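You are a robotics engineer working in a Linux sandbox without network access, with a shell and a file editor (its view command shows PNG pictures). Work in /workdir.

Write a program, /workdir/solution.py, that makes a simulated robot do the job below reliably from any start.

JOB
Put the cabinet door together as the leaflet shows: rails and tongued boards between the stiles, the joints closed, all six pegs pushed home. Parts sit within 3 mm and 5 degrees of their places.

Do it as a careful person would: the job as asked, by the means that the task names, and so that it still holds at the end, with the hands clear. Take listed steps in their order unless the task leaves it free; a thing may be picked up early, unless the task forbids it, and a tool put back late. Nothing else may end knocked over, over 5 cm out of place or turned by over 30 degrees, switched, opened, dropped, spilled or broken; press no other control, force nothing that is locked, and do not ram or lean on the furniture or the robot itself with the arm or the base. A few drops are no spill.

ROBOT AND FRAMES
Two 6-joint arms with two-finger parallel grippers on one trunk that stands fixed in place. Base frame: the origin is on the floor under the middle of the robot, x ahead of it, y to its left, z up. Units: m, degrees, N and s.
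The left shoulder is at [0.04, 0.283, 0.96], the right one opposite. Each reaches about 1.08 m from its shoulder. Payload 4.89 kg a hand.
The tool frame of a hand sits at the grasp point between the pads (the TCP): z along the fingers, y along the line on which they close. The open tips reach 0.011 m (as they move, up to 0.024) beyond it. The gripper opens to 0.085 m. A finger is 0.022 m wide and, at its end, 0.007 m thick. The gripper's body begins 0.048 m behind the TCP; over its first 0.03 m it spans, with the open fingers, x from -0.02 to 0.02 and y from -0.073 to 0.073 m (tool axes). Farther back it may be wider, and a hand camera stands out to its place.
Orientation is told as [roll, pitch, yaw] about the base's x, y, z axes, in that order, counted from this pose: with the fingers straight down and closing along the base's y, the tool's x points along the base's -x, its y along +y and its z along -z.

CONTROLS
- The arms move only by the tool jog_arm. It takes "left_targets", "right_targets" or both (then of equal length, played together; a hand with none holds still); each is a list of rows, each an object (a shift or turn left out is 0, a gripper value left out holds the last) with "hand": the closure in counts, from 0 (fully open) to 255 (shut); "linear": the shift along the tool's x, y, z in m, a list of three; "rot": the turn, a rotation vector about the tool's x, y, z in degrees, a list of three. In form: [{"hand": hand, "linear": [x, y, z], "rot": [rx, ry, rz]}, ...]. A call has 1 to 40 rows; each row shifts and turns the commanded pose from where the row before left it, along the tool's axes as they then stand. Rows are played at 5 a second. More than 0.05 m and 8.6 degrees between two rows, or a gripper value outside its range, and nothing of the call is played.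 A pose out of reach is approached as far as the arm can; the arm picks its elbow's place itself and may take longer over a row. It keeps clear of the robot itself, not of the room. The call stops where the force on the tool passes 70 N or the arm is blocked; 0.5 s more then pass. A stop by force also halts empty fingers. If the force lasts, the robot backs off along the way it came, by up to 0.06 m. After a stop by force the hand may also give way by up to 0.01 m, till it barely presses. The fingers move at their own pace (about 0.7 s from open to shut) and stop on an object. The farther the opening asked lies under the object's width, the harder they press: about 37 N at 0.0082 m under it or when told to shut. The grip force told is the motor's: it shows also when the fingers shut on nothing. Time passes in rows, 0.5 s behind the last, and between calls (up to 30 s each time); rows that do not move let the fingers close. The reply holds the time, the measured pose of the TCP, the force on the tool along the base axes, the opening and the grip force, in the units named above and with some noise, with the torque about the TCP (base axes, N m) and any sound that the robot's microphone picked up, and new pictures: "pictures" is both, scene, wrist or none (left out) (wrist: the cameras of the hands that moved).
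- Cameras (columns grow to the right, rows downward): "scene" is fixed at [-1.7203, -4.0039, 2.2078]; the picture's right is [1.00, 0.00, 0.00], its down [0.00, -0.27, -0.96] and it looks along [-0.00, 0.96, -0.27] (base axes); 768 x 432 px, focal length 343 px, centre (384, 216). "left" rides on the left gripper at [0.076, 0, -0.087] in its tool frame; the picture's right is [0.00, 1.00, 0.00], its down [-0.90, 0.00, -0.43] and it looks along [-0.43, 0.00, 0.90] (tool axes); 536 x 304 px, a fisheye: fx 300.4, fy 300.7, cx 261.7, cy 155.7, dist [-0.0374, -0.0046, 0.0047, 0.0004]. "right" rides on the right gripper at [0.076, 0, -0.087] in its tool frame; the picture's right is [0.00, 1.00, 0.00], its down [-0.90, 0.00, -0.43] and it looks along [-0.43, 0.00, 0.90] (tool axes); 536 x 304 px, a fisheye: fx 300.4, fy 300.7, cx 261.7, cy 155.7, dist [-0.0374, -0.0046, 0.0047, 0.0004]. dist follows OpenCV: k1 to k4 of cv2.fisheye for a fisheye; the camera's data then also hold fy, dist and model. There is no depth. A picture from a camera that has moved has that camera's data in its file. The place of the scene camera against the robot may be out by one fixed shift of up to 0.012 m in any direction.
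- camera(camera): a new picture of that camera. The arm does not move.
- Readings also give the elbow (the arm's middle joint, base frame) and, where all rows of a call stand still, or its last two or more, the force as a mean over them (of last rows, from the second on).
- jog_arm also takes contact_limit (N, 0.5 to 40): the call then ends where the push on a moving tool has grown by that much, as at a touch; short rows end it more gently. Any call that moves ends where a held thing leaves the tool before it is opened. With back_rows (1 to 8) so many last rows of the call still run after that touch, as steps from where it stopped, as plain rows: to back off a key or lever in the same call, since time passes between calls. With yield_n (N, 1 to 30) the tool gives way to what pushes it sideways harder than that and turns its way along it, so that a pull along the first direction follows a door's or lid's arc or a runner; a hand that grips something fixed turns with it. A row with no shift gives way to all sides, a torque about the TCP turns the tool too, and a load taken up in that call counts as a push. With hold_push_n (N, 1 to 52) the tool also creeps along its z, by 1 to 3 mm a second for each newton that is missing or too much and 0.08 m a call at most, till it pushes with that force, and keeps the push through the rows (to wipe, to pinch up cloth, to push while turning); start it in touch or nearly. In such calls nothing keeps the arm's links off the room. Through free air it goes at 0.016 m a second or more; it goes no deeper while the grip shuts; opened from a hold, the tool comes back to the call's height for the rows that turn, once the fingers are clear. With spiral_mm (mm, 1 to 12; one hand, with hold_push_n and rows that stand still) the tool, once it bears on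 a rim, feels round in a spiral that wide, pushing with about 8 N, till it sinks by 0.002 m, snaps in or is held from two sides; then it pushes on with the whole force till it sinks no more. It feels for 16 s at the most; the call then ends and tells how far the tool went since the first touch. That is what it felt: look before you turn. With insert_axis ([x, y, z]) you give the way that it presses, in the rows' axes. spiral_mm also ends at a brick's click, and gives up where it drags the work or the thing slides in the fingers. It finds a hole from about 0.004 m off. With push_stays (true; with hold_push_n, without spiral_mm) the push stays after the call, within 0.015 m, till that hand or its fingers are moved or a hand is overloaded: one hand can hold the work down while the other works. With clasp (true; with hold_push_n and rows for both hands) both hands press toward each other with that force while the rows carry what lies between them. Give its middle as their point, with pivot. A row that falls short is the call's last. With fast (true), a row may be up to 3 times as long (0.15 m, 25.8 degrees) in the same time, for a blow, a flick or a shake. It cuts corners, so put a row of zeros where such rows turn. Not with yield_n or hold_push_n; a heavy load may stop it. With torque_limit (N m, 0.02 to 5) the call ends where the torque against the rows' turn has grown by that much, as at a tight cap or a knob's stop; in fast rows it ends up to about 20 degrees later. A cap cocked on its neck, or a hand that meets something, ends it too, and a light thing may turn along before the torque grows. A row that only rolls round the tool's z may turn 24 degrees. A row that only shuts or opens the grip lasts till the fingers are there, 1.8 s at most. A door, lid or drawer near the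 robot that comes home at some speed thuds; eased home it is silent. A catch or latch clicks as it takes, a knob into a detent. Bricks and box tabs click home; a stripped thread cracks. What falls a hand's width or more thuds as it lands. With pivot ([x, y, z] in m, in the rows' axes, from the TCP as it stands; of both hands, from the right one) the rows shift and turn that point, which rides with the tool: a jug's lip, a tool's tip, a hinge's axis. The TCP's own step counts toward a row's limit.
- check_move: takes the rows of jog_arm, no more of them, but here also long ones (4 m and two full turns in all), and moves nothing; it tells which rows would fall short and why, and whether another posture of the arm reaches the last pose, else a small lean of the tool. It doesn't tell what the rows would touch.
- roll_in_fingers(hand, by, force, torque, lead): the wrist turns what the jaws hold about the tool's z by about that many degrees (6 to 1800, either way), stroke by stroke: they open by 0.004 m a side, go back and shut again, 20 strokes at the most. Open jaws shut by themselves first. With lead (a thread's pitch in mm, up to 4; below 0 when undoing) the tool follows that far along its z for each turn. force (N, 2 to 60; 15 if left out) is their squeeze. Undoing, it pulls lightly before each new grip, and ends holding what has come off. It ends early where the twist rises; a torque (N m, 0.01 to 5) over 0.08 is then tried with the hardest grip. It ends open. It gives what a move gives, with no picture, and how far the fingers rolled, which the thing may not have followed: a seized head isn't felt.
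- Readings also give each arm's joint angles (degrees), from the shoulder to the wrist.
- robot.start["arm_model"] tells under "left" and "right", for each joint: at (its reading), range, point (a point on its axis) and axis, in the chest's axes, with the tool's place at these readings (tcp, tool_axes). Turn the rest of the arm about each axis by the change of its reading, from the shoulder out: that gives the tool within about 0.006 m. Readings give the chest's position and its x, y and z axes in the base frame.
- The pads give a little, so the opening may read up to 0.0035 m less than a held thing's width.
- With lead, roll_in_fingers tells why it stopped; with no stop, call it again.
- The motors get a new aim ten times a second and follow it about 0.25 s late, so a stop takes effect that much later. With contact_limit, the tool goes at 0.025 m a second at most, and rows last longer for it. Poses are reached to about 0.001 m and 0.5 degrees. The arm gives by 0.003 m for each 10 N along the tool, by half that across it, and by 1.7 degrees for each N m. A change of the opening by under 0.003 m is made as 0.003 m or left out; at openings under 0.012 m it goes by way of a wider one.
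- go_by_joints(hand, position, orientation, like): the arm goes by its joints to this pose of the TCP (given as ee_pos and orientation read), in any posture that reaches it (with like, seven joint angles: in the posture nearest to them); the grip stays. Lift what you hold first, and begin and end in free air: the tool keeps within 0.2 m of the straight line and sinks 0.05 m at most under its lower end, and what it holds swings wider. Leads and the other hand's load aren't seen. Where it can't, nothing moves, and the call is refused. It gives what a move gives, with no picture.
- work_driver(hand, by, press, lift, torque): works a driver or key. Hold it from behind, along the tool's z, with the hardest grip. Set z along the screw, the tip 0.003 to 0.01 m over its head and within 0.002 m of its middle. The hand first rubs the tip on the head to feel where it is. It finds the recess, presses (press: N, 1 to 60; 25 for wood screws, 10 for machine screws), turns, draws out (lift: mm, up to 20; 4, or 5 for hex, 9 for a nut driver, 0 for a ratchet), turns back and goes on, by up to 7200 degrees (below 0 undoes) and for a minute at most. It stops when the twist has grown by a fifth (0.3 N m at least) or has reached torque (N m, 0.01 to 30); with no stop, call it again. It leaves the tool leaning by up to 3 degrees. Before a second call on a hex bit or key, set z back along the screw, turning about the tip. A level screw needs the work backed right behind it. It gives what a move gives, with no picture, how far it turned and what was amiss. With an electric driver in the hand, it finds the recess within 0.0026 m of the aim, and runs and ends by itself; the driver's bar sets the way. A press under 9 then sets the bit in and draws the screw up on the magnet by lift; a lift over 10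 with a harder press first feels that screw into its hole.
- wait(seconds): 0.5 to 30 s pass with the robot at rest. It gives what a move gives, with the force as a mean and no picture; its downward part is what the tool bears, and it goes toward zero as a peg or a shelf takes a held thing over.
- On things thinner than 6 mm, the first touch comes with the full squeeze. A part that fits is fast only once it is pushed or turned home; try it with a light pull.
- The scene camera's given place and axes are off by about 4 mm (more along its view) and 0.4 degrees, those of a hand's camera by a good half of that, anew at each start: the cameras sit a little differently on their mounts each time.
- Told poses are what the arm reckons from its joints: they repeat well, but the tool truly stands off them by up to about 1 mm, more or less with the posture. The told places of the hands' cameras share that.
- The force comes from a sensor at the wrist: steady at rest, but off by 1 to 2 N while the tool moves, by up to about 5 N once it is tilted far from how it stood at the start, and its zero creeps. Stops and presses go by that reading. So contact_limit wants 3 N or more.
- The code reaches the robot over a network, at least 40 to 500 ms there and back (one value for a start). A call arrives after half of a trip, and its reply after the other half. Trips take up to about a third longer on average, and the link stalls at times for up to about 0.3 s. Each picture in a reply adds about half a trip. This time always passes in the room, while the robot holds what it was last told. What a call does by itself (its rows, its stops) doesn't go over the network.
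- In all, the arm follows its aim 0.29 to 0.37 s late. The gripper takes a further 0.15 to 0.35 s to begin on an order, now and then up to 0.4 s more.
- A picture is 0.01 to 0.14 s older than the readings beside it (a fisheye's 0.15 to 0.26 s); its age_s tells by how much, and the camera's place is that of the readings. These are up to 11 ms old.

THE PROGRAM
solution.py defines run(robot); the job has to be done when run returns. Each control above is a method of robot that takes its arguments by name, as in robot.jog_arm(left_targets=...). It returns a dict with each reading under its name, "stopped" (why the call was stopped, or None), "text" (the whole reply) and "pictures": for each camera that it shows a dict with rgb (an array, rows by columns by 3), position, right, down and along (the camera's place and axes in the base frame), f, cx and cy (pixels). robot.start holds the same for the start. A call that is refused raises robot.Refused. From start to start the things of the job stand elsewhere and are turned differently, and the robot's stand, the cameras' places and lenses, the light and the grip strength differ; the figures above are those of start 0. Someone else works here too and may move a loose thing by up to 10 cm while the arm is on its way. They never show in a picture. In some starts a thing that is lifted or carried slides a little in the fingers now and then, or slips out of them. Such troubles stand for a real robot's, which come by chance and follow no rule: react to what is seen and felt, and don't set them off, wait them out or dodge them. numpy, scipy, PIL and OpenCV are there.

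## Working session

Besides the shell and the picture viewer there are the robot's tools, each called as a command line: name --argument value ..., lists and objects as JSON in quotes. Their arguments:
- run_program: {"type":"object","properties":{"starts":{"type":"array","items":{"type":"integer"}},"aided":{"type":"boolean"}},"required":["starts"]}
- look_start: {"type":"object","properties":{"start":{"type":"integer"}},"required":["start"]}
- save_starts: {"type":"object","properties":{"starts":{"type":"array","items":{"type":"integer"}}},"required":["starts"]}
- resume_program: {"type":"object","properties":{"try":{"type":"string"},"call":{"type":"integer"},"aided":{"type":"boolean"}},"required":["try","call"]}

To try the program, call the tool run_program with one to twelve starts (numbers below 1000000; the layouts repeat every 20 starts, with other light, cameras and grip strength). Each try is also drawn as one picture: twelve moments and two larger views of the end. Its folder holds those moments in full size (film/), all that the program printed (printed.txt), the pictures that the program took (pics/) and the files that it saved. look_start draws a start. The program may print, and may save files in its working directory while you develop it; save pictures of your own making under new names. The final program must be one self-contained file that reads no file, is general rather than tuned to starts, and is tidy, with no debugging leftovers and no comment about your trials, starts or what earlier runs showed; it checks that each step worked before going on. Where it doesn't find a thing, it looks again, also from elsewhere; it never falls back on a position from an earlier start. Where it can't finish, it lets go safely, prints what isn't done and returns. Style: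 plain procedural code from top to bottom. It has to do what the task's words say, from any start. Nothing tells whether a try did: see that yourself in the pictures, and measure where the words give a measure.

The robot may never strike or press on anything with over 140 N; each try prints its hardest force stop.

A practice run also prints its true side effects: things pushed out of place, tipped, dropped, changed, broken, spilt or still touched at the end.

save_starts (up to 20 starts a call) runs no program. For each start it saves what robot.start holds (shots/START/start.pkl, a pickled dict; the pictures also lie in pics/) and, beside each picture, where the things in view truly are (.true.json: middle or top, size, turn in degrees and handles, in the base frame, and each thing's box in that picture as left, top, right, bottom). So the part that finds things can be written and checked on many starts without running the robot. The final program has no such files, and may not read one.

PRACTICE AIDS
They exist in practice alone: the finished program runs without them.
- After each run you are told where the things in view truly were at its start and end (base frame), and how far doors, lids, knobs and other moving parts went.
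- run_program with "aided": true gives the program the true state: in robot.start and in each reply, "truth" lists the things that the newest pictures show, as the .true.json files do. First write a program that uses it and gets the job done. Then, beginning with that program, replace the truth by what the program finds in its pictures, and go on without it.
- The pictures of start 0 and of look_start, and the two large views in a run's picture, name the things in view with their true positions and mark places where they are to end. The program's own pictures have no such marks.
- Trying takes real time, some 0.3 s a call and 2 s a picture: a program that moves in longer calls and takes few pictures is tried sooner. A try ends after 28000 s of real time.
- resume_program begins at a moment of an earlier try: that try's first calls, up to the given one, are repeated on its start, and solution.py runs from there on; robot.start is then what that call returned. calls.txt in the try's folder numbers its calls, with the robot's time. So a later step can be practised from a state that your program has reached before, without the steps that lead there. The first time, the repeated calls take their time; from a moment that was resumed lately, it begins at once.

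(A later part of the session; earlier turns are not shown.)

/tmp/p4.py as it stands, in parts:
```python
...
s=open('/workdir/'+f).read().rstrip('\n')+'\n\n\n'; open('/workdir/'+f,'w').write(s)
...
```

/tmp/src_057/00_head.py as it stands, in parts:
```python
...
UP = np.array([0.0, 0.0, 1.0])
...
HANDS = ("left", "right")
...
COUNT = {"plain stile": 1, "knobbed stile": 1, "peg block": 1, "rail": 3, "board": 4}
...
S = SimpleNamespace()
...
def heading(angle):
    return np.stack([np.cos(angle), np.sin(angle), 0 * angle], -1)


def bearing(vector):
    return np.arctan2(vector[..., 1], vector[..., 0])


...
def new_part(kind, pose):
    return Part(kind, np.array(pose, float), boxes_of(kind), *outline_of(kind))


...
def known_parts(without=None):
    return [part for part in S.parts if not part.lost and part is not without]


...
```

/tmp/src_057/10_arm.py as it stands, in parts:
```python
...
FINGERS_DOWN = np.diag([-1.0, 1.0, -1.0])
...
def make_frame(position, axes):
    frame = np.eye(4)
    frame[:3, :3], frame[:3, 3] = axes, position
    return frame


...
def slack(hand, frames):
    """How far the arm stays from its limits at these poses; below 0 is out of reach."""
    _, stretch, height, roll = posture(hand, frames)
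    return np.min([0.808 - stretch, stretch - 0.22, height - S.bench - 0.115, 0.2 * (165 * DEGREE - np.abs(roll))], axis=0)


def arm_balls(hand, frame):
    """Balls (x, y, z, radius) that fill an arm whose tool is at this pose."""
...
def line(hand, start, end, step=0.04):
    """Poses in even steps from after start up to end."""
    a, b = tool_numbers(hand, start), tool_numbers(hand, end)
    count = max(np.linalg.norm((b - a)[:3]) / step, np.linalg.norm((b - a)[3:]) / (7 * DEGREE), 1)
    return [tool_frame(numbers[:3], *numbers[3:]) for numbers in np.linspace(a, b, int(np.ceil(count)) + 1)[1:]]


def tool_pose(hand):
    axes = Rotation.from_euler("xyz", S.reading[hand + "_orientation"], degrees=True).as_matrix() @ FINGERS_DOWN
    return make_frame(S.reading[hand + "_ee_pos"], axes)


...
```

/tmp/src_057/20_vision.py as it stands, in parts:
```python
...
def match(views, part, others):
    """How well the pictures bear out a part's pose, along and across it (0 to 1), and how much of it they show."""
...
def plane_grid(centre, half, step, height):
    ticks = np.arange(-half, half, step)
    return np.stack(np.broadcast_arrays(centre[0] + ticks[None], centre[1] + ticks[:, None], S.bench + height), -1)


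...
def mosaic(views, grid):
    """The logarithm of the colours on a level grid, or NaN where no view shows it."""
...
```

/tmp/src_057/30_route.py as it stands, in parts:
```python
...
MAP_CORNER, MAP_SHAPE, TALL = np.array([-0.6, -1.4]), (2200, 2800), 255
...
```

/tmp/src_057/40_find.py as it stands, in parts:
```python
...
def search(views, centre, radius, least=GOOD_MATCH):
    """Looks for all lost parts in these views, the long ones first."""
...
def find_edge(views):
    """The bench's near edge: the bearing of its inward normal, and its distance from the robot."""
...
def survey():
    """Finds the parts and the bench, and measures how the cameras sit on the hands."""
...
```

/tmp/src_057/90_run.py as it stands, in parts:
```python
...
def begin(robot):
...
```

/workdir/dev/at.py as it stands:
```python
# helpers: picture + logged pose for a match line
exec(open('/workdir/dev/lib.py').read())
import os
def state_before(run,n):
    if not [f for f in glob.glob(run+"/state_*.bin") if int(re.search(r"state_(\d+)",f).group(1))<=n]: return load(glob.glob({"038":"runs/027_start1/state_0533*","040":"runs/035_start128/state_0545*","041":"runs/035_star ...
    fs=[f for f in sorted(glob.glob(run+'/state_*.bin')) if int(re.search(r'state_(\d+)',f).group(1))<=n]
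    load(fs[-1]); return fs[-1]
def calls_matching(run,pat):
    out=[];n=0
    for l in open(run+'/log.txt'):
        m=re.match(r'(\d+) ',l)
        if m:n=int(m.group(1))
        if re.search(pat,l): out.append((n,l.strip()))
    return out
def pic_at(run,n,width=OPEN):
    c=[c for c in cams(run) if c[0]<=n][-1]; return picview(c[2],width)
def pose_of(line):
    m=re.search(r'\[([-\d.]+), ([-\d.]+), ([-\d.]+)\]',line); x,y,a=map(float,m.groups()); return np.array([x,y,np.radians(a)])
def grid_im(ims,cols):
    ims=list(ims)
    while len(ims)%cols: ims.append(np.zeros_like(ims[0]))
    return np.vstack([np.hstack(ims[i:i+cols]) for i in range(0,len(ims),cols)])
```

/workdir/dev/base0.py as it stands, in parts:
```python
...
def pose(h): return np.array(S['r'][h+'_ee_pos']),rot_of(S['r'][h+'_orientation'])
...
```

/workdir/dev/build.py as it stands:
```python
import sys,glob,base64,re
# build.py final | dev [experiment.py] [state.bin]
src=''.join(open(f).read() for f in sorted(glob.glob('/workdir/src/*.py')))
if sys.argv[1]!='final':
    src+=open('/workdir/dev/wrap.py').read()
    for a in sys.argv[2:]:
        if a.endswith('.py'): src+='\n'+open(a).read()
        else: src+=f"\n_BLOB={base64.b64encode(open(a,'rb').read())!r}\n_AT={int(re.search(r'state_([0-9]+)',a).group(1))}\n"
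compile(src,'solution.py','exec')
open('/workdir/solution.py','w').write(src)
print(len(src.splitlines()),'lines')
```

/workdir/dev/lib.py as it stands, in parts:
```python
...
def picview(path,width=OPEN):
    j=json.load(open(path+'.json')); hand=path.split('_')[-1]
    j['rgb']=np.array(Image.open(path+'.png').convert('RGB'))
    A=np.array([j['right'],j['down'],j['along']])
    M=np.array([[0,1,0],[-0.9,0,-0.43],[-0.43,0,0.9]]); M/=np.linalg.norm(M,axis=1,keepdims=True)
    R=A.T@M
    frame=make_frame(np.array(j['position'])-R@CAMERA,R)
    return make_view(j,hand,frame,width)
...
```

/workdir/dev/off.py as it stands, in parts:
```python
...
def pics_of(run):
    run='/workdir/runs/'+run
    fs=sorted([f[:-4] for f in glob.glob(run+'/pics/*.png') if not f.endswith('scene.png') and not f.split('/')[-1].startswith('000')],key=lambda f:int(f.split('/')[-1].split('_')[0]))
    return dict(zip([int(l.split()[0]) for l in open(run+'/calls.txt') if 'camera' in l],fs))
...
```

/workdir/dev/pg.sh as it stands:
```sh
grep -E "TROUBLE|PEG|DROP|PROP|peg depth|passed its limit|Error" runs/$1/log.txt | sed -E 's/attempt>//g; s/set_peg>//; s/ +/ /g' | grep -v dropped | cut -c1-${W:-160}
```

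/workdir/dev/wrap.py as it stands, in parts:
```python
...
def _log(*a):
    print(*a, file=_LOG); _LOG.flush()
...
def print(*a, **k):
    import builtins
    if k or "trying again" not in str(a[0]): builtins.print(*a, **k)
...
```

```bash
cd /workdir && cut -c1-400 runs/057_start215/calls.txt; cat src/40_find.py
```

```text
1 2.3 s jog_arm
2 5.6 s jog_arm
3 6.0 s camera
4 8.9 s jog_arm
5 9.3 s camera
6 19.8 s jog_arm
7 23.5 s jog_arm
8 23.9 s camera
9 26.8 s jog_arm
10 27.3 s camera
11 31.0 s jog_arm
# ---------------------------------------------------------------- finding the parts

CLEAR_SIGHT = np.array([-np.sin(15 * DEGREE), 0, np.cos(15 * DEGREE)])
GOOD_MATCH, FAIR_MATCH, POOR_MATCH = 0.6, 0.42, 0.2


def take_view(hand):
    picture = S.robot.camera(camera=hand)["pictures"][hand]
    return make_view(picture, hand, tool_pose(hand), opening(hand))


def viewpoint(point, height, hands=HANDS, swivel=0.0, least_lean=0):
    """The hand and the most upright pose from which a camera at this height has a clear sight of a point."""
    heights = height_map(S.parts)
    hands = sorted(hands, key=lambda hand: np.linalg.norm(point - ARM_BASE[hand]))
    for lean, hand in itertools.product(np.arange(least_lean, 45, 8) * DEGREE, hands):
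        frame = leaning_frame(S.ahead + swivel, lean, bearing(point - ARM_BASE[hand]))
        ray = frame[:3, :3] @ CLEAR_SIGHT
        frame[:3, 3] = point + ray * height / ray[2] - frame[:3, :3] @ CAMERA
        if slack(hand, frame) > 0.01 and clearance(frame, hand_points(OPEN), heights) > 0.02:
            return hand, frame
    return None


def views_of(point, height, **how):
    """A view of a point on the bench as a list, which is empty where no arm gets there."""
    found = viewpoint(point, height, **how)
    if not found:
        return []
    travel(*found)
    return [take_view(found[0])]


def views_around(point, height):
    """Views of a point from three sides."""
    return [view for swivel, lean in ((70, 0), (0, 20), (-70, 0))
            for view in views_of(point, height, swivel=swivel * DEGREE, least_lean=lean)]


def plausible(views, part):
    """Whether the part could lie at its pose, and a stile has or lacks the knob there as it should."""
    if not propped(part) and covered(known_parts(part), to_world(part.pose, part.points - 0.008 * part.normals)).mean() > 0.3:
        return False
    if not part.kind.endswith("stile"):
        return True
    shades = shade(views, part, [KNOB, (-KNOB[0], -KNOB[1], KNOB[2])])
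    return shades[0] < 0.6 if part.kind == "knobbed stile" else np.all(shades > 0.6)


def search(views, centre, radius, least=GOOD_MATCH):
    """Looks for all lost parts in these views, the long ones first."""
    for kind in COUNT:
        lost = [part for part in parts_of(kind) if part.lost and part.offset is None]
        if not lost:
            continue
        free = exposed(lost[0], [part for part in S.parts if part.offset is not None and lost[0] is S.door])
        model, finds = replace(lost[0], points=lost[0].points[free], normals=lost[0].normals[free]), []
        for pose, flip in itertools.product(likely_poses(views, model, centre, radius, len(lost) + 4),
                                            (0, np.pi) if kind.endswith("stile") else (0,)):
            trial = replace(model, pose=pose + [0, 0, flip])
            fit(views, [trial], known_parts())
            share, shown = match(views, trial, known_parts())
            if share > least and shown > 0.5:
                finds.append((share, trial))
        for _, trial in sorted(finds, key=lambda find: -find[0]):
            if lost and plausible(views, trial):
                part = min(lost, key=lambda p: np.linalg.norm(p.pose[:2] - trial.pose[:2]))
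                part.pose, part.lost = trial.pose, False
                lost.remove(part)
        move_along()


def update(views, parts, focus=None):
    """Refits those of the parts that these views show well. Those that are not where they were count as lost."""
    for part in sorted((p for p in parts if not p.lost and p.offset is None), key=lambda p: p is not focus):
        before, least = part.pose, 0.12 if part is focus else 0.35
        if any(len(visible_outline(view, part, known_parts())[0]) > least * len(part.points) for view in views):
            fit(views, [part], known_parts(part))
            share, shown = match(views, part, known_parts())
            if share < FAIR_MATCH:
                part.pose, part.lost = before, shown > 0.5 or part is focus
        elif part is focus:
            part.lost = True
    move_along()


def sweep(sides):
    """Views of the near and the far half of the bench, at these distances to the left of the kit's middle."""
    views = []
    for i, side in enumerate(sides):
        for depth, lean in ((-0.13, -12), (0.14, 8))[::(-1) ** i]:
            views += views_of(S.middle + turn(S.ahead) @ [depth, side, 0], 0.4, least_lean=lean)
    return views


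def find_lost():
    """Looks again for the lost parts: where they last lay, then from other sides, then all over the bench."""
    for swivel, height in ((0, 0.32), (50 * DEGREE, 0.28), (-50 * DEGREE, 0.36)):
        for part in S.parts:
            views = views_of(centre_of(part), height, swivel=swivel) if part.lost else []
            if views:
                update(views, S.parts)
                search(views, centre_of(part), 0.2)
    if any(part.lost for part in S.parts):
        views = sweep((0.3, 0.1, -0.1, -0.3))
        update(views, S.parts)
        search(views, S.middle, 0.65)
    for part in S.parts:
        if part.lost:
            part.fallen = part.offset is None
            raise Trouble(f"a {part.kind} is not to be found")


def find_edge(views):
    """The bench's near edge: the bearing of its inward normal, and its distance from the robot."""
    corners = np.concatenate([corners_of(part) for part in known_parts()])
    step, middle = 0.003, corners.mean(0)
    grid = plane_grid(middle, 0.6, step, 0)
    colours, best = mosaic(views, grid), (0, S.ahead, (corners @ heading(S.ahead)).min())
    for ahead in S.ahead + np.arange(-25, 25, 0.5) * DEGREE:
        inward, along = heading(ahead), heading(ahead + np.pi / 2)
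        depths = (corners @ inward).min() + np.arange(-0.18, 0.006, step)
        points = depths[:, None, None] * inward + (middle @ along + np.arange(-0.35, 0.35, 0.01))[:, None] * along
        rows = np.stack([sample(colours[..., c], (points - grid[0, 0])[..., :2] / step) for c in range(3)], -1)
        contrast = np.median(np.nan_to_num(np.linalg.norm(rows[2:] - rows[:-2], axis=-1)), axis=1)
        best = max(best, (contrast.max(), ahead, depths[contrast.argmax() + 1]))
    return best[1:]


def map_bench(views):
    """Notes where parts may be laid down, and where the leaflet and other strange things stand."""
    S.ahead, S.edge = find_edge(views)
    origin, step = [0, 0, S.ahead], 0.005
    S.hub = to_world(origin, [S.edge + 0.03, to_local(origin, S.middle)[1], 0])
    corners = to_local(origin, np.concatenate([corners_of(part) for part in known_parts()]))
    (_, right, _), (far, left, _) = corners.min(0), corners.max(0)
    grid = plane_grid(S.middle, 0.75, step, 0)
    depth, side, _ = np.moveaxis(to_local(origin, grid), -1, 0)
    light = np.nan_to_num(mosaic(views, grid)[..., 1:].mean(-1))
    bare = (depth > S.edge + 0.04) & (cv2.dilate(covered(known_parts(), grid).astype(np.uint8), np.ones((11, 11))) == 0)
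    usual = np.median(light[bare & (depth < far) & (side > right) & (side < left)])
    for _ in range(13):
        if abs(np.median(light[(depth > S.edge + 0.02) & (depth < far) & (np.abs(side - right + 0.015) < step)]) - usual) < 0.4:
            right -= 0.01
    S.off_bench = np.ones(MAP_SHAPE, np.uint8)
    paint(S.off_bench, to_world(origin, box_corners(((S.edge - 0.005, right, 0), (far + 0.04, left + 0.02, 0)))), 0)
    bright = cv2.morphologyEx((bare & (light > usual + 0.45)).astype(np.uint8), cv2.MORPH_CLOSE, np.ones((9, 9)))
    bright = cv2.morphologyEx(bright, cv2.MORPH_OPEN, np.ones((5, 5)))
    count, labels = cv2.connectedComponents(cv2.dilate(bright, np.ones((9, 9))))
    for label in range(1, count):
        paint(S.obstacles, grid[labels * bright == label], TALL)
    S.obstacles = cv2.dilate(S.obstacles, np.ones((11, 11)))


def feel_bench():
    """Measures the bench's height by touching a free spot with the shut fingers."""
    hand = min(HANDS, key=lambda h: np.linalg.norm(S.middle - ARM_BASE[h]))
    spots = plane_grid(S.middle, 0.2, 0.02, 0).reshape(-1, 3)
    for spot in sorted(spots, key=lambda point: np.linalg.norm(point - S.hub - 0.1 * heading(S.ahead))):
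        frame = tool_frame(spot + finger_reach(SHUT) * UP, S.ahead)
        on_bench = not S.off_bench[map_cells(spot + box_corners(post(0, 0, 0.03, 0)))].any()
        if on_bench and slack(hand, frame) > 0.03 and not covered(S.parts, spot + box_points(post(0, 0, 0.035, 0), 0.01)).any():
            travel(hand, shifted(frame, 0.07 * UP), SHUT)
            if touch_down(hand, frame):
                height = S.aim[hand][2, 3] - finger_reach(SHUT)
                S.bench = height if abs(height - S.bench) < 0.008 else S.bench
            go(hand, shifted(frame, 0.07 * UP))
            return


def look_here(hand, part):
    """Refits a part, and what else is in sight, from where the hand stands."""
    view = take_view(hand)
    update([view], S.parts, part)
    if part.lost:
        raise Trouble(f"the {part.kind} is not where it was")
    return view


def survey():
    """Finds the parts and the bench, and measures how the cameras sit on the hands."""
    views = sweep([0.0])
    search(views, S.middle, 0.45, least=0.1)
    stiles = [centre_of(part) for part in known_parts() if part.kind.endswith("stile")]
    if stiles:
        S.ahead, _ = find_edge(views)
        S.middle = to_world([0, 0, S.ahead], [0.82, np.mean(stiles, 0) @ heading(S.ahead + np.pi / 2), 0])
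    views += sweep([0.26]) + sweep([-0.12, -0.32])
    search(views, S.middle, 0.65, least=0.1)
    if not known_parts():
        raise Trouble("no part of the door is in sight")
    fit(views, known_parts(), calibrate=True, reaches=(0.007, 0.005, 0.004, 0.003, 0.002))
    for part in known_parts():
        part.lost = part.kind.endswith("stile") or match(views, part, known_parts())[0] < GOOD_MATCH
    search(views, S.middle, 0.65)
    find_lost()
    map_bench(views)
    for hand in HANDS[::-1]:
        for swivel, height in ((85, 0.21), (0, 0.19), (-85, 0.21)):
            views += views_of(centre_of(parts_of("knobbed stile")[0]), height, hands=[hand], swivel=swivel * DEGREE)
    feel_bench()
    fit(views, S.parts, calibrate=True, reaches=(0.004, 0.003, 0.002, 0.002))
```

View /workdir/runs/057_start215/film.png

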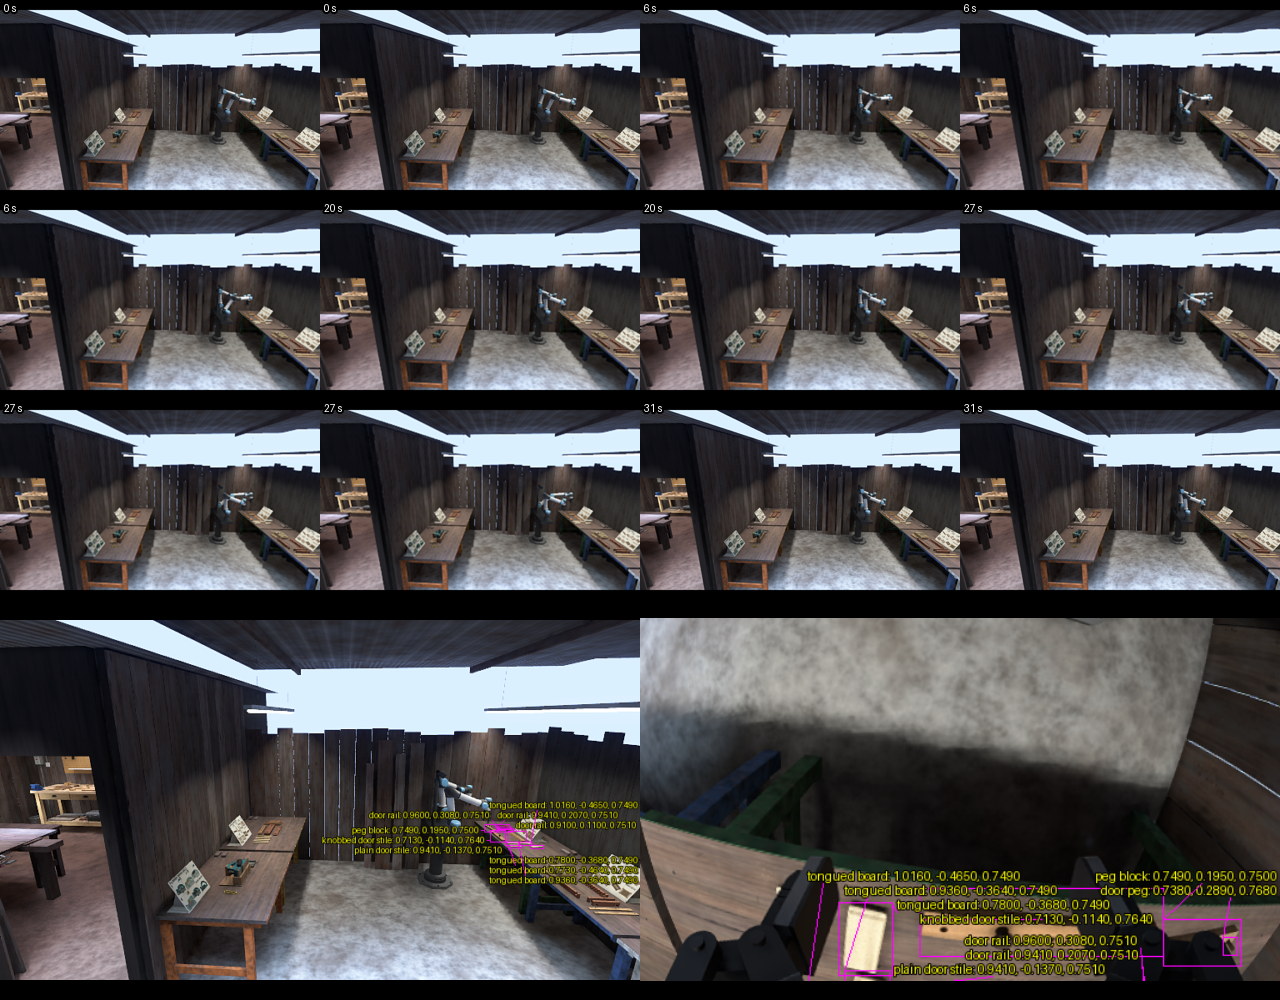

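```bash
cd /workdir && cat > dev/e12.py <<'E'
_mv0 = move
def move(hand, frames, width=None, **options):
    a0 = S.aim[hand]; ok = _mv0(hand, frames, width, **options)
    p = tool_pose(hand); d = (p - frames[-1])[:3, 3] * 1000
    _log("     MISS", ok, d.round(1), Rotation.from_matrix(p[:3, :3] @ frames[-1][:3, :3].T).as_rotvec(degrees=True).round(2), "len %.3f" % np.linalg.norm((frames[-1] - a0)[:3, 3]), "slack %.3f" % slack(hand, np.array(frames)).min(), S.reading["stopped"])
    return ok
def _main(robot):
    begin(robot); survey()
E
python3 dev/build.py dev dev/e12.py
```

```text
2240 lines
```

run_program --starts '[215]' --aided true

```text
start 215: the program ran to its end; ended at 30 s after 11 calls; force stops 0; side effects: none; picture: runs/058_start215/film.png
truly, at the start (base frame, m): plain door stile middle [0.941, -0.137, 0.751], turned -88.0 degrees; knobbed door stile middle [0.713, -0.114, 0.764], turned -90.0 degrees; door rail middle [0.91, 0.11, 0.751], turned -101.0 degrees; door rail middle [0.941, 0.207, 0.751], turned -89.0 degrees; door rail middle [0.96, 0.308, 0.751], turned -103.0 degrees; tongued board middle [0.78, -0.368, 0.749], turned -95.0 degrees; tongued board middle [0.773, -0.464, 0.749], turned -88.0 degrees; tongued board middle [0.936, -0.364, 0.749], turned -96.0 degrees; tongued board middle [1.016, -0.465, 0.749], turned 104.0 degrees; door peg middle [0.738, 0.289, 0.768], turned -83.0 degrees; door peg middle [0.743, 0.252, 0.768], turned -83.0 degrees; door peg middle [0.747, 0.214, 0.768], turned -83.0 degrees; door peg middle [0.752, 0.176, 0.768], turned -83.0 degrees; door peg middle [0.756, 0.139, 0.768], turned -83.0 degrees; door peg middle [0.761, 0.101, 0.768], turned -83.0 degrees; peg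 block middle [0.749, 0.195, 0.75], turned -83.0 degrees
truly, at the end (base frame, m): plain door stile middle [0.941, -0.137, 0.751], turned -88.0 degrees; knobbed door stile middle [0.713, -0.114, 0.764], turned -90.0 degrees; door rail middle [0.91, 0.11, 0.751], turned -101.0 degrees; door rail middle [0.941, 0.207, 0.751], turned -89.0 degrees; door rail middle [0.96, 0.308, 0.751], turned -103.0 degrees; tongued board middle [0.78, -0.368, 0.749], turned -95.0 degrees; tongued board middle [0.773, -0.464, 0.749], turned -88.0 degrees; tongued board middle [0.936, -0.364, 0.749], turned -96.0 degrees; tongued board middle [1.016, -0.465, 0.749], turned 104.0 degrees; door peg middle [0.738, 0.289, 0.768], turned -83.0 degrees; door peg middle [0.743, 0.252, 0.768], turned -83.0 degrees; door peg middle [0.747, 0.214, 0.768], turned -83.0 degrees; door peg middle [0.752, 0.176, 0.768], turned -83.0 degrees; door peg middle [0.756, 0.139, 0.768], turned -83.0 degrees; door peg middle [0.761, 0.101, 0.768], turned -83.0 degrees; peg block middle [0.749, 0.195, 0.75], turned -83.0 degrees
 ~~~~~~^^^^^^^^^^^^^^^^^^^^^^^^^^^^^^^^^^^^^^
  File "solution.py", line 774, in follow
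    raise Trouble(f"the {hand} hand did not get through")
<run_path>.Trouble: the left hand did not get through

calls 11 real 25
```

```bash
cd /workdir && r=$(ls runs | tail -1); grep -v "match " runs/$r/log.txt | head -40 | cut -c1-260
```

```text
1 t=2 views_of>travel>park>follow L 7  [0.4775, 0.3538, 0.9998] [0.1, 0.0, -2.1] F [0.2, -0.5, 0.1] w 0.0852   
     MISS True [-0.2  0.2 -0.2] [ 0.1  -0.    0.14] len 0.171 slack 0.193 None
2 t=6 sweep>views_of>travel>follow R 11  [0.6782, -0.0142, 1.0481] [-2.2, 3.1, -2.2] F [-0.3, -0.3, 0.0] w 0.0852   
     MISS True [ 0.2  0.2 -0.7] [ 0.04 -0.21  0.1 ] len 0.297 slack 0.081 None
3 survey>sweep>views_of>take_view camera right
4 t=9 sweep>views_of>travel>follow R 8  [0.8255, -0.0739, 1.075] [6.7, -14.3, -3.0] F [0.3, -1.3, 0.1] w 0.0852   
     MISS True [-0.   0.1 -0.3] [-0.27  0.15  0.05] len 0.161 slack 0.069 None
5 survey>sweep>views_of>take_view camera right
6 t=19 views_of>travel>park>follow R 13  [0.4642, -0.2952, 0.9998] [0.0, 0.2, 10.0] F [0.2, -0.4, 0.5] w 0.0852   
     MISS True [-0.2  0.8 -0.2] [-0.04  0.2  -0.26] len 0.431 slack 0.100 None
7 t=22 sweep>views_of>travel>follow L 13  [0.7092, 0.0792, 1.0425] [7.0, 9.8, 10.7] F [-0.8, 0.4, -0.5] w 0.0852   
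     MISS True [-0.4 -0.2  0.3] [-0.25  0.15 -0.13] len 0.362 slack 0.053 None
8 survey>sweep>views_of>take_view camera left
9 t=26 sweep>views_of>travel>follow L 8  [0.8671, 0.1679, 1.0634] [-3.6, -7.2, 10.4] F [0.1, -0.2, 0.4] w 0.0852   
     MISS True [-0.   0.6  0.1] [ 0.   -0.05 -0.09] len 0.182 slack 0.033 None
10 survey>sweep>views_of>take_view camera left
11 t=30 views_of>travel>park>follow L 14  [0.5018, 0.43, 1.0031] [-0.7, -0.8, 9.9] F [0.1, -0.2, 0.0] w 0.0852   ['the left forearm leant on something, up to 22 N', 'stops so far: 1', 'stopped in row 14 (left hand): the arm was blocked (forearm on something ou
     MISS False [ 19.6 -15.6   3.1] [-0.55 -0.91 -0.37] len 0.479 slack 0.066 stopped in row 14 (left hand): the arm was blocked (forearm on something outside); the commanded pose is now the measured one
  !! TROUBLE views_of>travel>park>follow the left hand did not get through
Traceback (most recent call last):
  File "solution.py", line 2154, in run
    (_main if "_main" in globals() else _run0)(_Proxy(robot))
    ~~~~~~~~~~~~~~~~~~~~~~~~~~~~~~~~~~~~~~~~~~^^^^^^^^^^^^^^^
  File "solution.py", line 2240, in _main
    begin(robot); survey()
                  ~~~~~~^^
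  File "solution.py", line 986, in survey
    views += sweep([0.26]) + sweep([-0.12, -0.32])
                             ~~~~~^^^^^^^^^^^^^^^^
  File "solution.py", line 890, in sweep
    views += views_of(S.middle + turn(S.ahead) @ [depth, side, 0], 0.4, least_lean=lean)
             ~~~~~~~~^^^^^^^^^^^^^^^^^^^^^^^^^^^^^^^^^^^^^^^^^^^^^^^^^^^^^^^^^^^^^^^^^^^
  File "solution.py", line 828, in views_of
    travel(*found)
    ~~~~~~^^^^^^^^
  File "solution.py", line 782, in travel
    park(OTHER[hand])
    ~~~~^^^^^^^^^^^^^
  File "solution.py", line 796, in park
    follow(hand, way_to(hand, home(hand)), OPEN)
```

```bash
cd /workdir && grep -l "leant\|blocked" runs/*/log.txt | tr '\n' ' '; echo; grep -h "leant\|blocked" runs/*/log.txt | sed -E 's/attempt>//g' | cut -c1-210 | head -30; cat src/20_vision.py
```

```text
runs/010_start18/log.txt runs/053_start209/log.txt runs/058_start215/log.txt 
2 t=6 survey>views_of>travel L 11  [0.1914, 0.7838, 1.04] [-4.3, 11.1, 47.7] F [1.0, 0.0, 0.9] w 0.0851  ['the left forearm leant on something, up to 5 N']
4 t=8 survey>views_of>travel L 8  [0.3259, 0.8877, 1.0643] [1.6, -7.6, 48.1] F [0.3, -0.4, 0.1] w 0.0851  ['the left forearm leant on something, up to 13 N']
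605 t=1244 shift_peg>put_peg>travel>follow L 13  [0.7019, 0.241, 0.8349] [0.0, 71.7, 73.0] F [-0.3, 0.7, 1.1] w 0.0096 g45  ['the left forearm leant on something, up to 17 N', 'stops so far: 1', 'stopped in row
11 t=30 views_of>travel>park>follow L 14  [0.5018, 0.43, 1.0031] [-0.7, -0.8, 9.9] F [0.1, -0.2, 0.0] w 0.0852   ['the left forearm leant on something, up to 22 N', 'stops so far: 1', 'stopped in row 14 (left h
     MISS False [ 19.6 -15.6   3.1] [-0.55 -0.91 -0.37] len 0.479 slack 0.066 stopped in row 14 (left hand): the arm was blocked (forearm on something outside); the commanded pose is now the measured one
# ---------------------------------------------------------------- pictures

# Weights of the colours: wood is lighter than the bench, and yellower, which shows also in the hand's own shadow.
# A peg is darker than both, and redder.
WOOD_LIGHT, WOOD_TINT, PEG_TINT = np.float32([[0.35, 0.85, -0.2], [-0.3, 1, -0.7], [4, -4, 0]])


def make_view(picture, hand, frame, width):
    """A hand camera's picture with all that the fitting needs."""
    rgb = picture["rgb"].astype(np.float32)
    u, _, v = np.linalg.svd([picture["right"], picture["down"], picture["along"]])
    view = SimpleNamespace(hand=hand, rgb=rgb, light=cv2.GaussianBlur(np.maximum(rgb @ WOOD_LIGHT, 0), (0, 0), 0.6),
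                           told_position=np.array(picture["position"]), told_axes=u @ v, dist=picture["dist"],
                           focal=np.array([picture["f"], picture["fy"]]), centre=np.array([picture["cx"], picture["cy"]]))
    colours = np.log(cv2.GaussianBlur(rgb, (0, 0), 1.3) + 12)
    view.tint, view.pallor = colours @ WOOD_TINT, np.log(view.light + 10) - colours @ PEG_TINT
    correct_view(view)
    hidden = np.zeros(rgb.shape[:2], np.uint8)
    for box in finger_boxes(width):
        pixels = project(view, transform(frame, box_corners(box)))
        cv2.fillConvexPoly(hidden, cv2.convexHull(np.round(pixels).astype(np.int32)), 1)
    view.clear = 1 - cv2.dilate(hidden, np.ones((13, 13), np.uint8))
    view.clear[:2] = view.clear[-2:] = view.clear[:, :2] = view.clear[:, -2:] = 0
    return view


def correct_view(view):
    """Applies the measured error of the camera's mount: a shift and a turn in its own axes."""
    mount = S.mount[view.hand]
    view.position = view.told_position + mount[:3] @ view.told_axes
    view.axes = Rotation.from_rotvec(mount[3:]).as_matrix().T @ view.told_axes


def project(view, points):
    local = (points - view.position) @ view.axes.T
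    radius = np.hypot(local[..., 0], local[..., 1]) + 1e-12
    angle = np.minimum(np.arctan2(radius, local[..., 2]), 1.5)
    k, square = view.dist, angle ** 2
    bent = angle * (1 + square * (k[0] + square * (k[1] + square * (k[2] + square * k[3]))))
    return local[..., :2] * (bent / radius)[..., None] * view.focal + view.centre


def sample(image, pixels, order=1):
    return map_coordinates(image, [pixels[..., 1], pixels[..., 0]], order=order, mode="nearest")


def in_sight(view, points, parts=()):
    """Which points are in the picture and hidden neither by the fingers nor by these parts."""
    seen = sample(view.clear, project(view, points), 0) > 0
    for part in parts:
        start = to_local(part.pose, points)
        ray = to_local(part.pose, view.position) - start
        ray[np.abs(ray) < 1e-9] = 1e-9
        for low, high in part.boxes:
            a, b = (np.array(low) - start) / ray, (np.array(high) - start) / ray
            enter, leave = np.minimum(a, b).max(-1), np.maximum(a, b).min(-1)
            seen &= (leave < np.maximum(enter, 0.004)) | (enter > 1)
    return seen


def visible_outline(view, part, others):
    """The points and normals of a part's outline at which a view should show an edge."""
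    near = [p for p in others if p is not part and np.linalg.norm(p.pose[:2] - part.pose[:2]) < 0.4 and not propped(part)]
    points, normals = to_world(part.pose, part.points), part.normals @ placement(part.pose)[1].T
    steep = view.position[2] - S.bench > 0.35 * np.linalg.norm(points - view.position, axis=1)
    keep = steep & in_sight(view, points) & exposed(part, near)
    for out in (-0.003, 0, 0.003):
        keep[keep] = in_sight(view, (points + out * normals)[keep] + 0.0003 * UP, near + [part])
    return points[keep], normals[keep]


def find_edges(view, points, normals, reach):
    """Looks for edges within reach of these outline points.

    Gives how far each edge is off (pixels), how that changes as the point moves,
    and whether an edge was found at all.
    """
    pixels = project(view, points)
    slopes = np.stack([(project(view, points + 1e-5 * axis) - pixels) / 1e-5 for axis in np.eye(3)], -1)
    along = np.einsum("nij,nj->ni", slopes, np.cross(UP, normals))
    across = along[:, ::-1] * [1, -1] / np.linalg.norm(along, axis=1, keepdims=True)
    scale = np.einsum("ni,nij,nj->n", across, slopes, normals)
    across *= np.sign(scale)[:, None]
    limit = np.clip(np.abs(scale) * reach, 1.5, 14)
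    steps = np.arange(-34, 35) * 0.5
    light, tint = (sample(image, pixels[:, None] + steps[:, None] * across[:, None]) for image in (view.light, view.tint))
    light_falls, tint_falls = (-2 * gaussian_filter1d(profile, 1.2, axis=1, order=1) for profile in (light, tint))
    skyline = (np.sum((view.position - points) * normals, 1) < 0.01) & (light.min(1) > 0.15 * light.max(1))
    falls = np.maximum(light_falls, 0) + 6 * skyline[:, None] * tint_falls * (light + 26)
    peaks = (falls >= np.roll(falls, 1, 1)) & (falls > np.roll(falls, -1, 1)) & (np.abs(steps) <= limit[:, None])
    best = np.argmax(falls * peaks * (1 - 0.5 * (steps / limit[:, None]) ** 2), axis=1).clip(1, len(steps) - 2)
    rows = np.arange(len(points))
    before, peak, after = (falls[rows, best + i] for i in (-1, 0, 1))
    offsets = steps[best] + 0.25 * (before - after) / np.minimum(before - 2 * peak + after, -1e-6)
    found = peaks[rows, best] & (peak > (0.038 + 0.017 * skyline) * (light[rows, best] + 26))
    return offsets, np.einsum("ni,nij->nj", across, slopes), found


def fit(views, parts, others=(), calibrate=False, reaches=(0.007, 0.004, 0.002, 0.002)):
    """Moves the parts' poses onto the edges in the pictures.

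    Lift and tilt take more than one view. With calibrate, the errors of the camera mounts are fitted as well.
    """
    columns = np.cumsum([0] + [len(part.pose) for part in parts] + [6, 6])
    damping = [1e5, 1e5, 1e3] + ([1e5, 1e3, 1e2] if len(views) > 1 else [1e12] * 3)
    stiffness = np.concatenate([damping[:len(part.pose)] for part in parts] + [np.full(12, 1e6)])
    for reach in reaches:
        blocks = []
        for view, (i, part) in itertools.product(views, enumerate(parts)):
            points, normals = visible_outline(view, part, [*parts, *others])
            offsets, slopes, found = find_edges(view, points, normals, reach)
            points, offsets, slopes = points[found], offsets[found], slopes[found]
            origin, axes = placement(part.pose)
            rows, turning = np.zeros((len(points), columns[-1])), np.cross(points - origin, slopes)
            effects = [slopes[:, :2], turning[:, 2], slopes[:, 2], turning @ heading(part.pose[2] + np.pi / 2), turning @ axes[:, 0]]
            rows[:, columns[i]:columns[i + 1]] = np.column_stack(effects)[:, :len(part.pose)]
            if calibrate:
                k = columns[len(parts) + HANDS.index(view.hand)]
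                rows[:, k:k + 3] = -slopes @ view.axes.T
                rows[:, k + 3:k + 6] = -np.cross(points - view.position, slopes) @ view.axes.T
            blocks.append((rows, offsets))
        rows, offsets = (np.concatenate(block) for block in zip(*blocks))
        pull, step = np.zeros(columns[-1]), np.zeros(columns[-1])
        if calibrate:
            pull[-12:] = -np.concatenate([S.mount[hand] for hand in HANDS])
        for spread in np.geomspace(reach * 700, 0.4, 5):
            weighted = rows.T / (1 + ((offsets - rows @ step) / spread) ** 2)
            step = np.linalg.solve(weighted @ rows + np.diag(stiffness), weighted @ offsets + stiffness * pull)
        for i, part in enumerate(parts):
            part.pose = part.pose + step[columns[i]:columns[i + 1]]
        if calibrate:
            for hand, change in zip(HANDS, step[-12:].reshape(2, 6)):
                S.mount[hand] = S.mount[hand] + change
            for view in views:
                correct_view(view)


def match(views, part, others):
    """How well the pictures bear out a part's pose, along and across it (0 to 1), and how much of it they show."""
    hits, totals, most = np.zeros(2), np.zeros(2), 0
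    for view in views:
        points, normals = visible_outline(view, part, others)
        offsets, slopes, found = find_edges(view, points, normals, 0.002)
        near = np.abs(offsets) < np.maximum(1.0, 0.0014 * np.abs(np.sum(slopes * normals, 1)))
        way = np.abs(normals @ turn(part.pose[2]))[:, :2] > 0.7
        hits, totals, most = hits + way[found & near].sum(0), totals + way.sum(0), max(most, len(points))
    shares = [hit / total for hit, total in zip(hits, totals) if total >= 8]
    return min(shares, default=0.0), most / len(part.points) * (len(shares) == 2)


def shade(views, part, spots):
    """How bright spots on a part are against its top, or NaN where no view shows them."""
    points = to_world(part.pose, np.reshape(spots, (-1, 3)))
    top = to_world(part.pose, part.points - 0.004 * part.normals)
    shades = np.full(len(points), np.nan)
    for view in sorted(views, key=lambda v: -np.linalg.norm(v.position[:2] - part.pose[:2])):
        shown = top[in_sight(view, top)]
        if len(shown) > 20:
            light = sample(view.light, project(view, points)) / np.median(sample(view.light, project(view, shown)))
            shades = np.where(in_sight(view, points), light, shades)
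    return shades


def plane_grid(centre, half, step, height):
    ticks = np.arange(-half, half, step)
    return np.stack(np.broadcast_arrays(centre[0] + ticks[None], centre[1] + ticks[:, None], S.bench + height), -1)


def rectified(view, image, grid):
    """A picture laid onto a level grid, and how much each cell counts."""
    u, v = np.moveaxis(project(view, grid).astype(np.float32), -1, 0)
    clear = cv2.remap(view.clear, u, v, cv2.INTER_NEAREST)
    distance = np.linalg.norm(grid - view.position, axis=-1)
    weight = cv2.erode(clear, np.ones((5, 5), np.uint8)) * ((view.position[2] - grid[..., 2]) / distance ** 2) ** 4
    return cv2.remap(image, u, v, cv2.INTER_LINEAR, borderMode=cv2.BORDER_REPLICATE), weight.astype(np.float32)


def mosaic(views, grid):
    """The logarithm of the colours on a level grid, or NaN where no view shows it."""
    colours, total = np.zeros(grid.shape), np.zeros(grid.shape[:2])
    for view in views:
        image, weight = rectified(view, np.log(view.rgb + 10), grid)
        colours, total = colours + image * weight[..., None] ** 2, total + weight ** 2
    return colours / np.where(total > 0, total, np.nan)[..., None]


def likely_poses(views, part, centre, radius, count, lift=0.0):
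    """The poses around a place at which the outline of a part best matches the pictures; with a lift, also over other parts."""
    step, size = 0.0025, np.linalg.norm(part.points[:, :2], axis=1).max()
    grid = plane_grid(centre, radius + size, step, SIZE[part.kind][2] - 0.002 + lift)
    slopes, total = np.zeros((2, *grid.shape[:2]), np.float32), np.zeros(grid.shape[:2], np.float32)
    for view in views:
        image, weight = rectified(view, np.log(view.light + 10), grid)
        slope = np.array(np.gradient(cv2.GaussianBlur(image, (0, 0), 0.8))[::-1])
        slopes += weight * slope / np.sqrt((slope ** 2).sum(0) + 0.06 ** 2)
        total += weight
    slopes = [cv2.GaussianBlur(slope / (total + 1e-9), (0, 0), 0.7) for slope in slopes]
    half, lopsided = int(size / step) + 4, abs(part.points[:, 1].mean()) > 0.005
    score, best_yaw = np.full(total.shape, -1, np.float32), np.zeros(total.shape)
    for yaw in np.arange(0, np.pi * (1 + lopsided), 0.006 / size):
        cells = np.round(part.points @ turn(yaw).T / step).astype(int) + half
        likeness = 0
        for axis, slope in enumerate(slopes):
            kernel = np.zeros((2 * half + 1, 2 * half + 1), np.float32)
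            np.add.at(kernel, (cells[:, 1], cells[:, 0]), -(part.normals @ turn(yaw).T)[:, axis] / len(cells))
            likeness = likeness + cv2.filter2D(slope, -1, kernel, borderType=cv2.BORDER_CONSTANT)
        best_yaw[likeness > score] = yaw
        score = np.maximum(score, likeness)
    score[(np.linalg.norm(grid[..., :2] - centre[:2], axis=-1) > radius) | covered([] if lift else known_parts(), grid)] = -1
    poses = []
    while len(poses) < count and score.max() > 0.15:
        cell = np.unravel_index(score.argmax(), score.shape)
        poses.append(np.array([*grid[cell][:2], best_yaw[cell]]))
        score[np.linalg.norm(grid[..., :2] - grid[cell][:2], axis=-1) < 0.02] = -1
    return poses
```

```bash
cd /workdir && cat > /tmp/w.py <<'E'
exec(open('/workdir/dev/off.py').read())
S.bench=0.74
def fr(p,o): return make_frame(p,Rotation.from_euler("xyz",o,degrees=True).as_matrix()@FINGERS_DOWN)
for p,o in (([0.5018,0.43,1.0031],[-0.7,-0.8,9.9]),([0.7019,0.241,0.8349],[0,71.7,73]),([0.1914,0.7838,1.04],[-4.3,11.1,47.7]),([0.3259,0.8877,1.0643],[1.6,-7.6,48.1]),([0.48,0.37,1.0],[0,0,0])):
    b=arm_balls('left',fr(p,o)); a=0 if o[2]<20 or o[1]>50 else np.radians(43); s=b[:,:3]@heading(a+np.pi/2)+b[:,3]; print(p,[round(float(x),3) for x in s.reshape(-1,10).max(1)],b[s.argmax()])
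ims=[]
for run in ('057_start215','047_start209','057_start218','057_start217'):
    P=pics_of(run); S.mount={h:np.zeros(6) for h in HANDS}
    views=[picview(P[c]) for c in list(P)[:8]]
    g=plane_grid(np.array([0.7,0.25,0]),0.8,0.004,0)
    im=np.clip((np.exp(np.nan_to_num(mosaic(views,g)))-10)*1.5,0,255).astype(np.uint8)[...,::-1].copy()
    for y in (0,0.5,0.6,0.7): cv2.line(im,(0,int((y+0.55)/0.004)),(30,int((y+0.55)/0.004)),(0,255,255),1)
    ims.append(im.transpose(1,0,2)[::-1,::-1].copy())
cv2.imwrite('/tmp/w.png',cv2.resize(grid_im(ims,2),None,fx=1.4,fy=1.4))
E
python3 /tmp/w.py
```

```text
[0.5018, 0.43, 1.0031] [0.378, 0.473, 0.585, 0.578, 0.488, 0.486, 0.456] [0.3591 0.5255 1.2439 0.06  ]
[0.7019, 0.241, 0.8349] [0.455, 0.571, 0.637, 0.63, 0.517, 0.515, 0.357] [0.6841 0.5775 0.9951 0.06  ]
[0.1914, 0.7838, 1.04] [0.256, 0.29, 0.55, 0.543, 0.521, 0.519, 0.477] [0.0717 0.7373 1.2964 0.06  ]
[0.3259, 0.8877, 1.0643] [0.242, 0.34, 0.536, 0.529, 0.473, 0.479, 0.448] [0.1553 0.7962 1.2911 0.06  ]
[0.48, 0.37, 1.0] [0.373, 0.477, 0.541, 0.534, 0.426, 0.424, 0.395] [0.3549 0.481  1.242  0.06  ]
```

View /tmp/w.png

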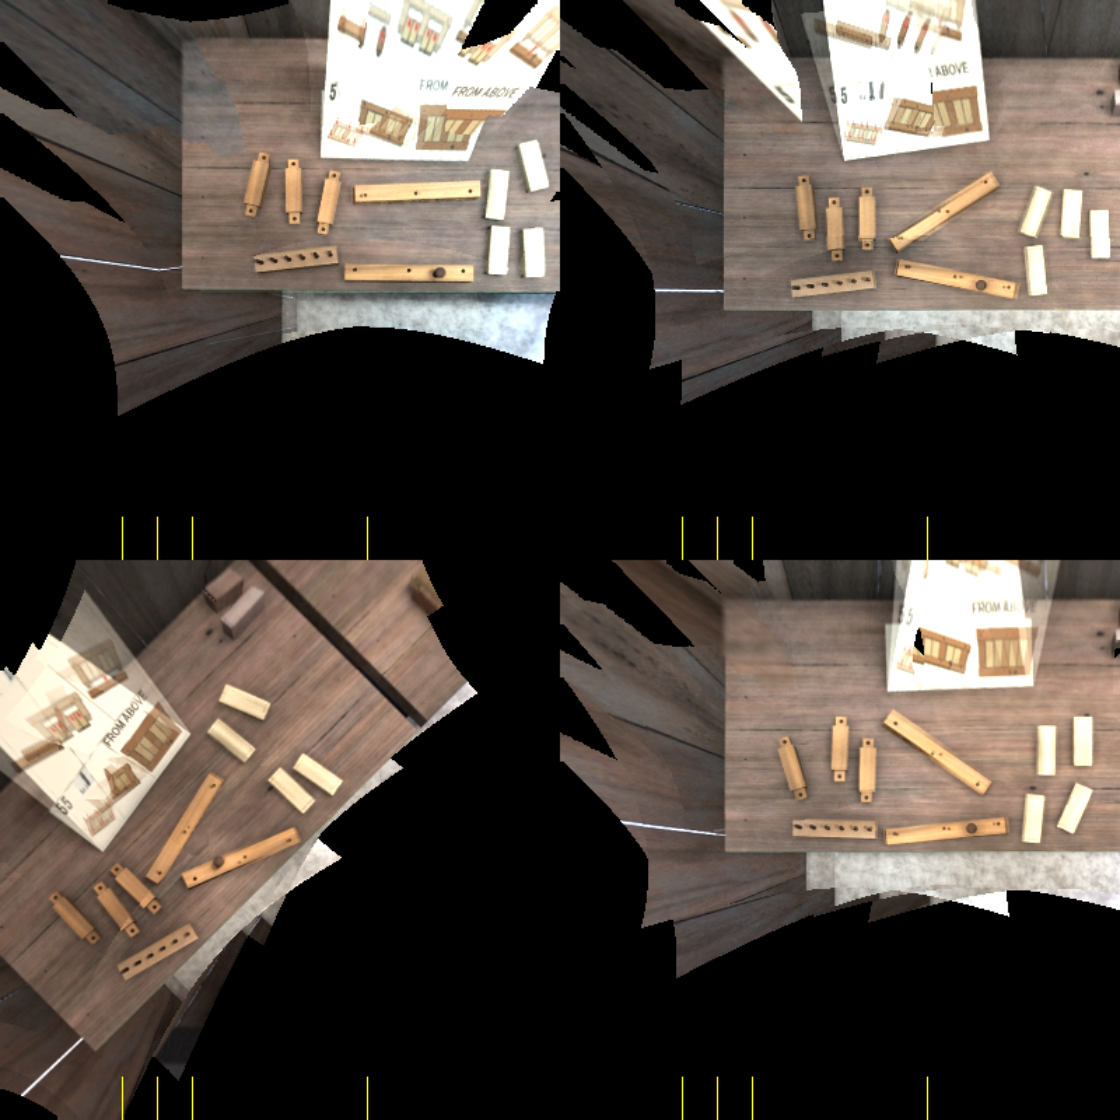

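```bash
cd /workdir && cat > /tmp/w2.py <<'E'
exec(open('/workdir/dev/off.py').read())
import sys
from multiprocessing import Pool
def one(run):
    P=pics_of(run); S.bench=0.74; S.mount={h:np.zeros(6) for h in HANDS}; S.obstacles=np.zeros(MAP_SHAPE,np.uint8)
    S.parts=[new_part(k,(0,0,0)) for k in COUNT for _ in range(COUNT[k])]
    for p in S.parts:p.lost=True
    S.door=S.parts[0]; views=[picview(P[c]) for c in list(P)[:2]]
    a=bearing(views[0].axes[0])-np.pi/2; S.ahead=a0=a; S.middle=0.82*heading(a)+S.bench*UP
    search(views,S.middle,0.45,least=0.1)
    e=find_edge(views)
    return run, round(float(np.degrees(a0)),1), round(float(np.degrees(e[0])),1), round(float(e[1]),3), [(p.kind[:4],*p.pose[:2].round(2).tolist(),round(float(match(views,p,known_parts())[0]),2)) for p in known_parts()] if run.endswith('215') else ''
runs=sorted(r.split('/')[-1] for r in glob.glob('/workdir/runs/0[45]7_start2*'))
with Pool(4) as p:
    for r in p.map(one,runs): print(*r)
E
nproc; python3 /tmp/w2.py
```

```text
2
047_start200 1.1 -0.4 0.612 
047_start201 10.5 0.0 0.612 
047_start202 0.0 -0.5 0.608 
047_start203 0.7 -0.3 0.614 
047_start204 -0.5 -0.5 0.613 
047_start205 2.5 -0.0 0.609 
047_start206 3.3 -0.2 0.613 
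047_start207 5.8 9.3 0.572 
047_start208 5.5 0.5 0.66 
047_start209 6.7 -0.3 0.612 
057_start210 6.0 -0.0 0.611 
057_start211 10.7 0.2 0.614 
057_start212 6.6 0.1 0.612 
057_start213 -1.0 -0.5 0.613 
057_start214 5.3 -0.2 0.612 
057_start215 -2.1 10.4 0.588 [('plai', 0.94, -0.14, 0.98), ('knob', 0.71, -0.11, 0.92), ('peg ', 0.75, 0.2, 1.0), ('rail', 0.94, 0.21, 0.96), ('rail', 0.96, 0.31, 0.96), ('rail', 0.91, 0.11, 0.83), ('boar', 0.78, -0.37, 1.0), ('boar', 0.77, -0.46, 1.0), ('boar', 0.94, -0.36, 0.89), ('boar', 0.61, 0.12, 0.28)]
057_start216 5.0 0.5 0.613 
057_start217 9.6 -0.4 0.66 
057_start218 46.1 49.6 0.56 
057_start219 8.1 0.1 0.616 
```

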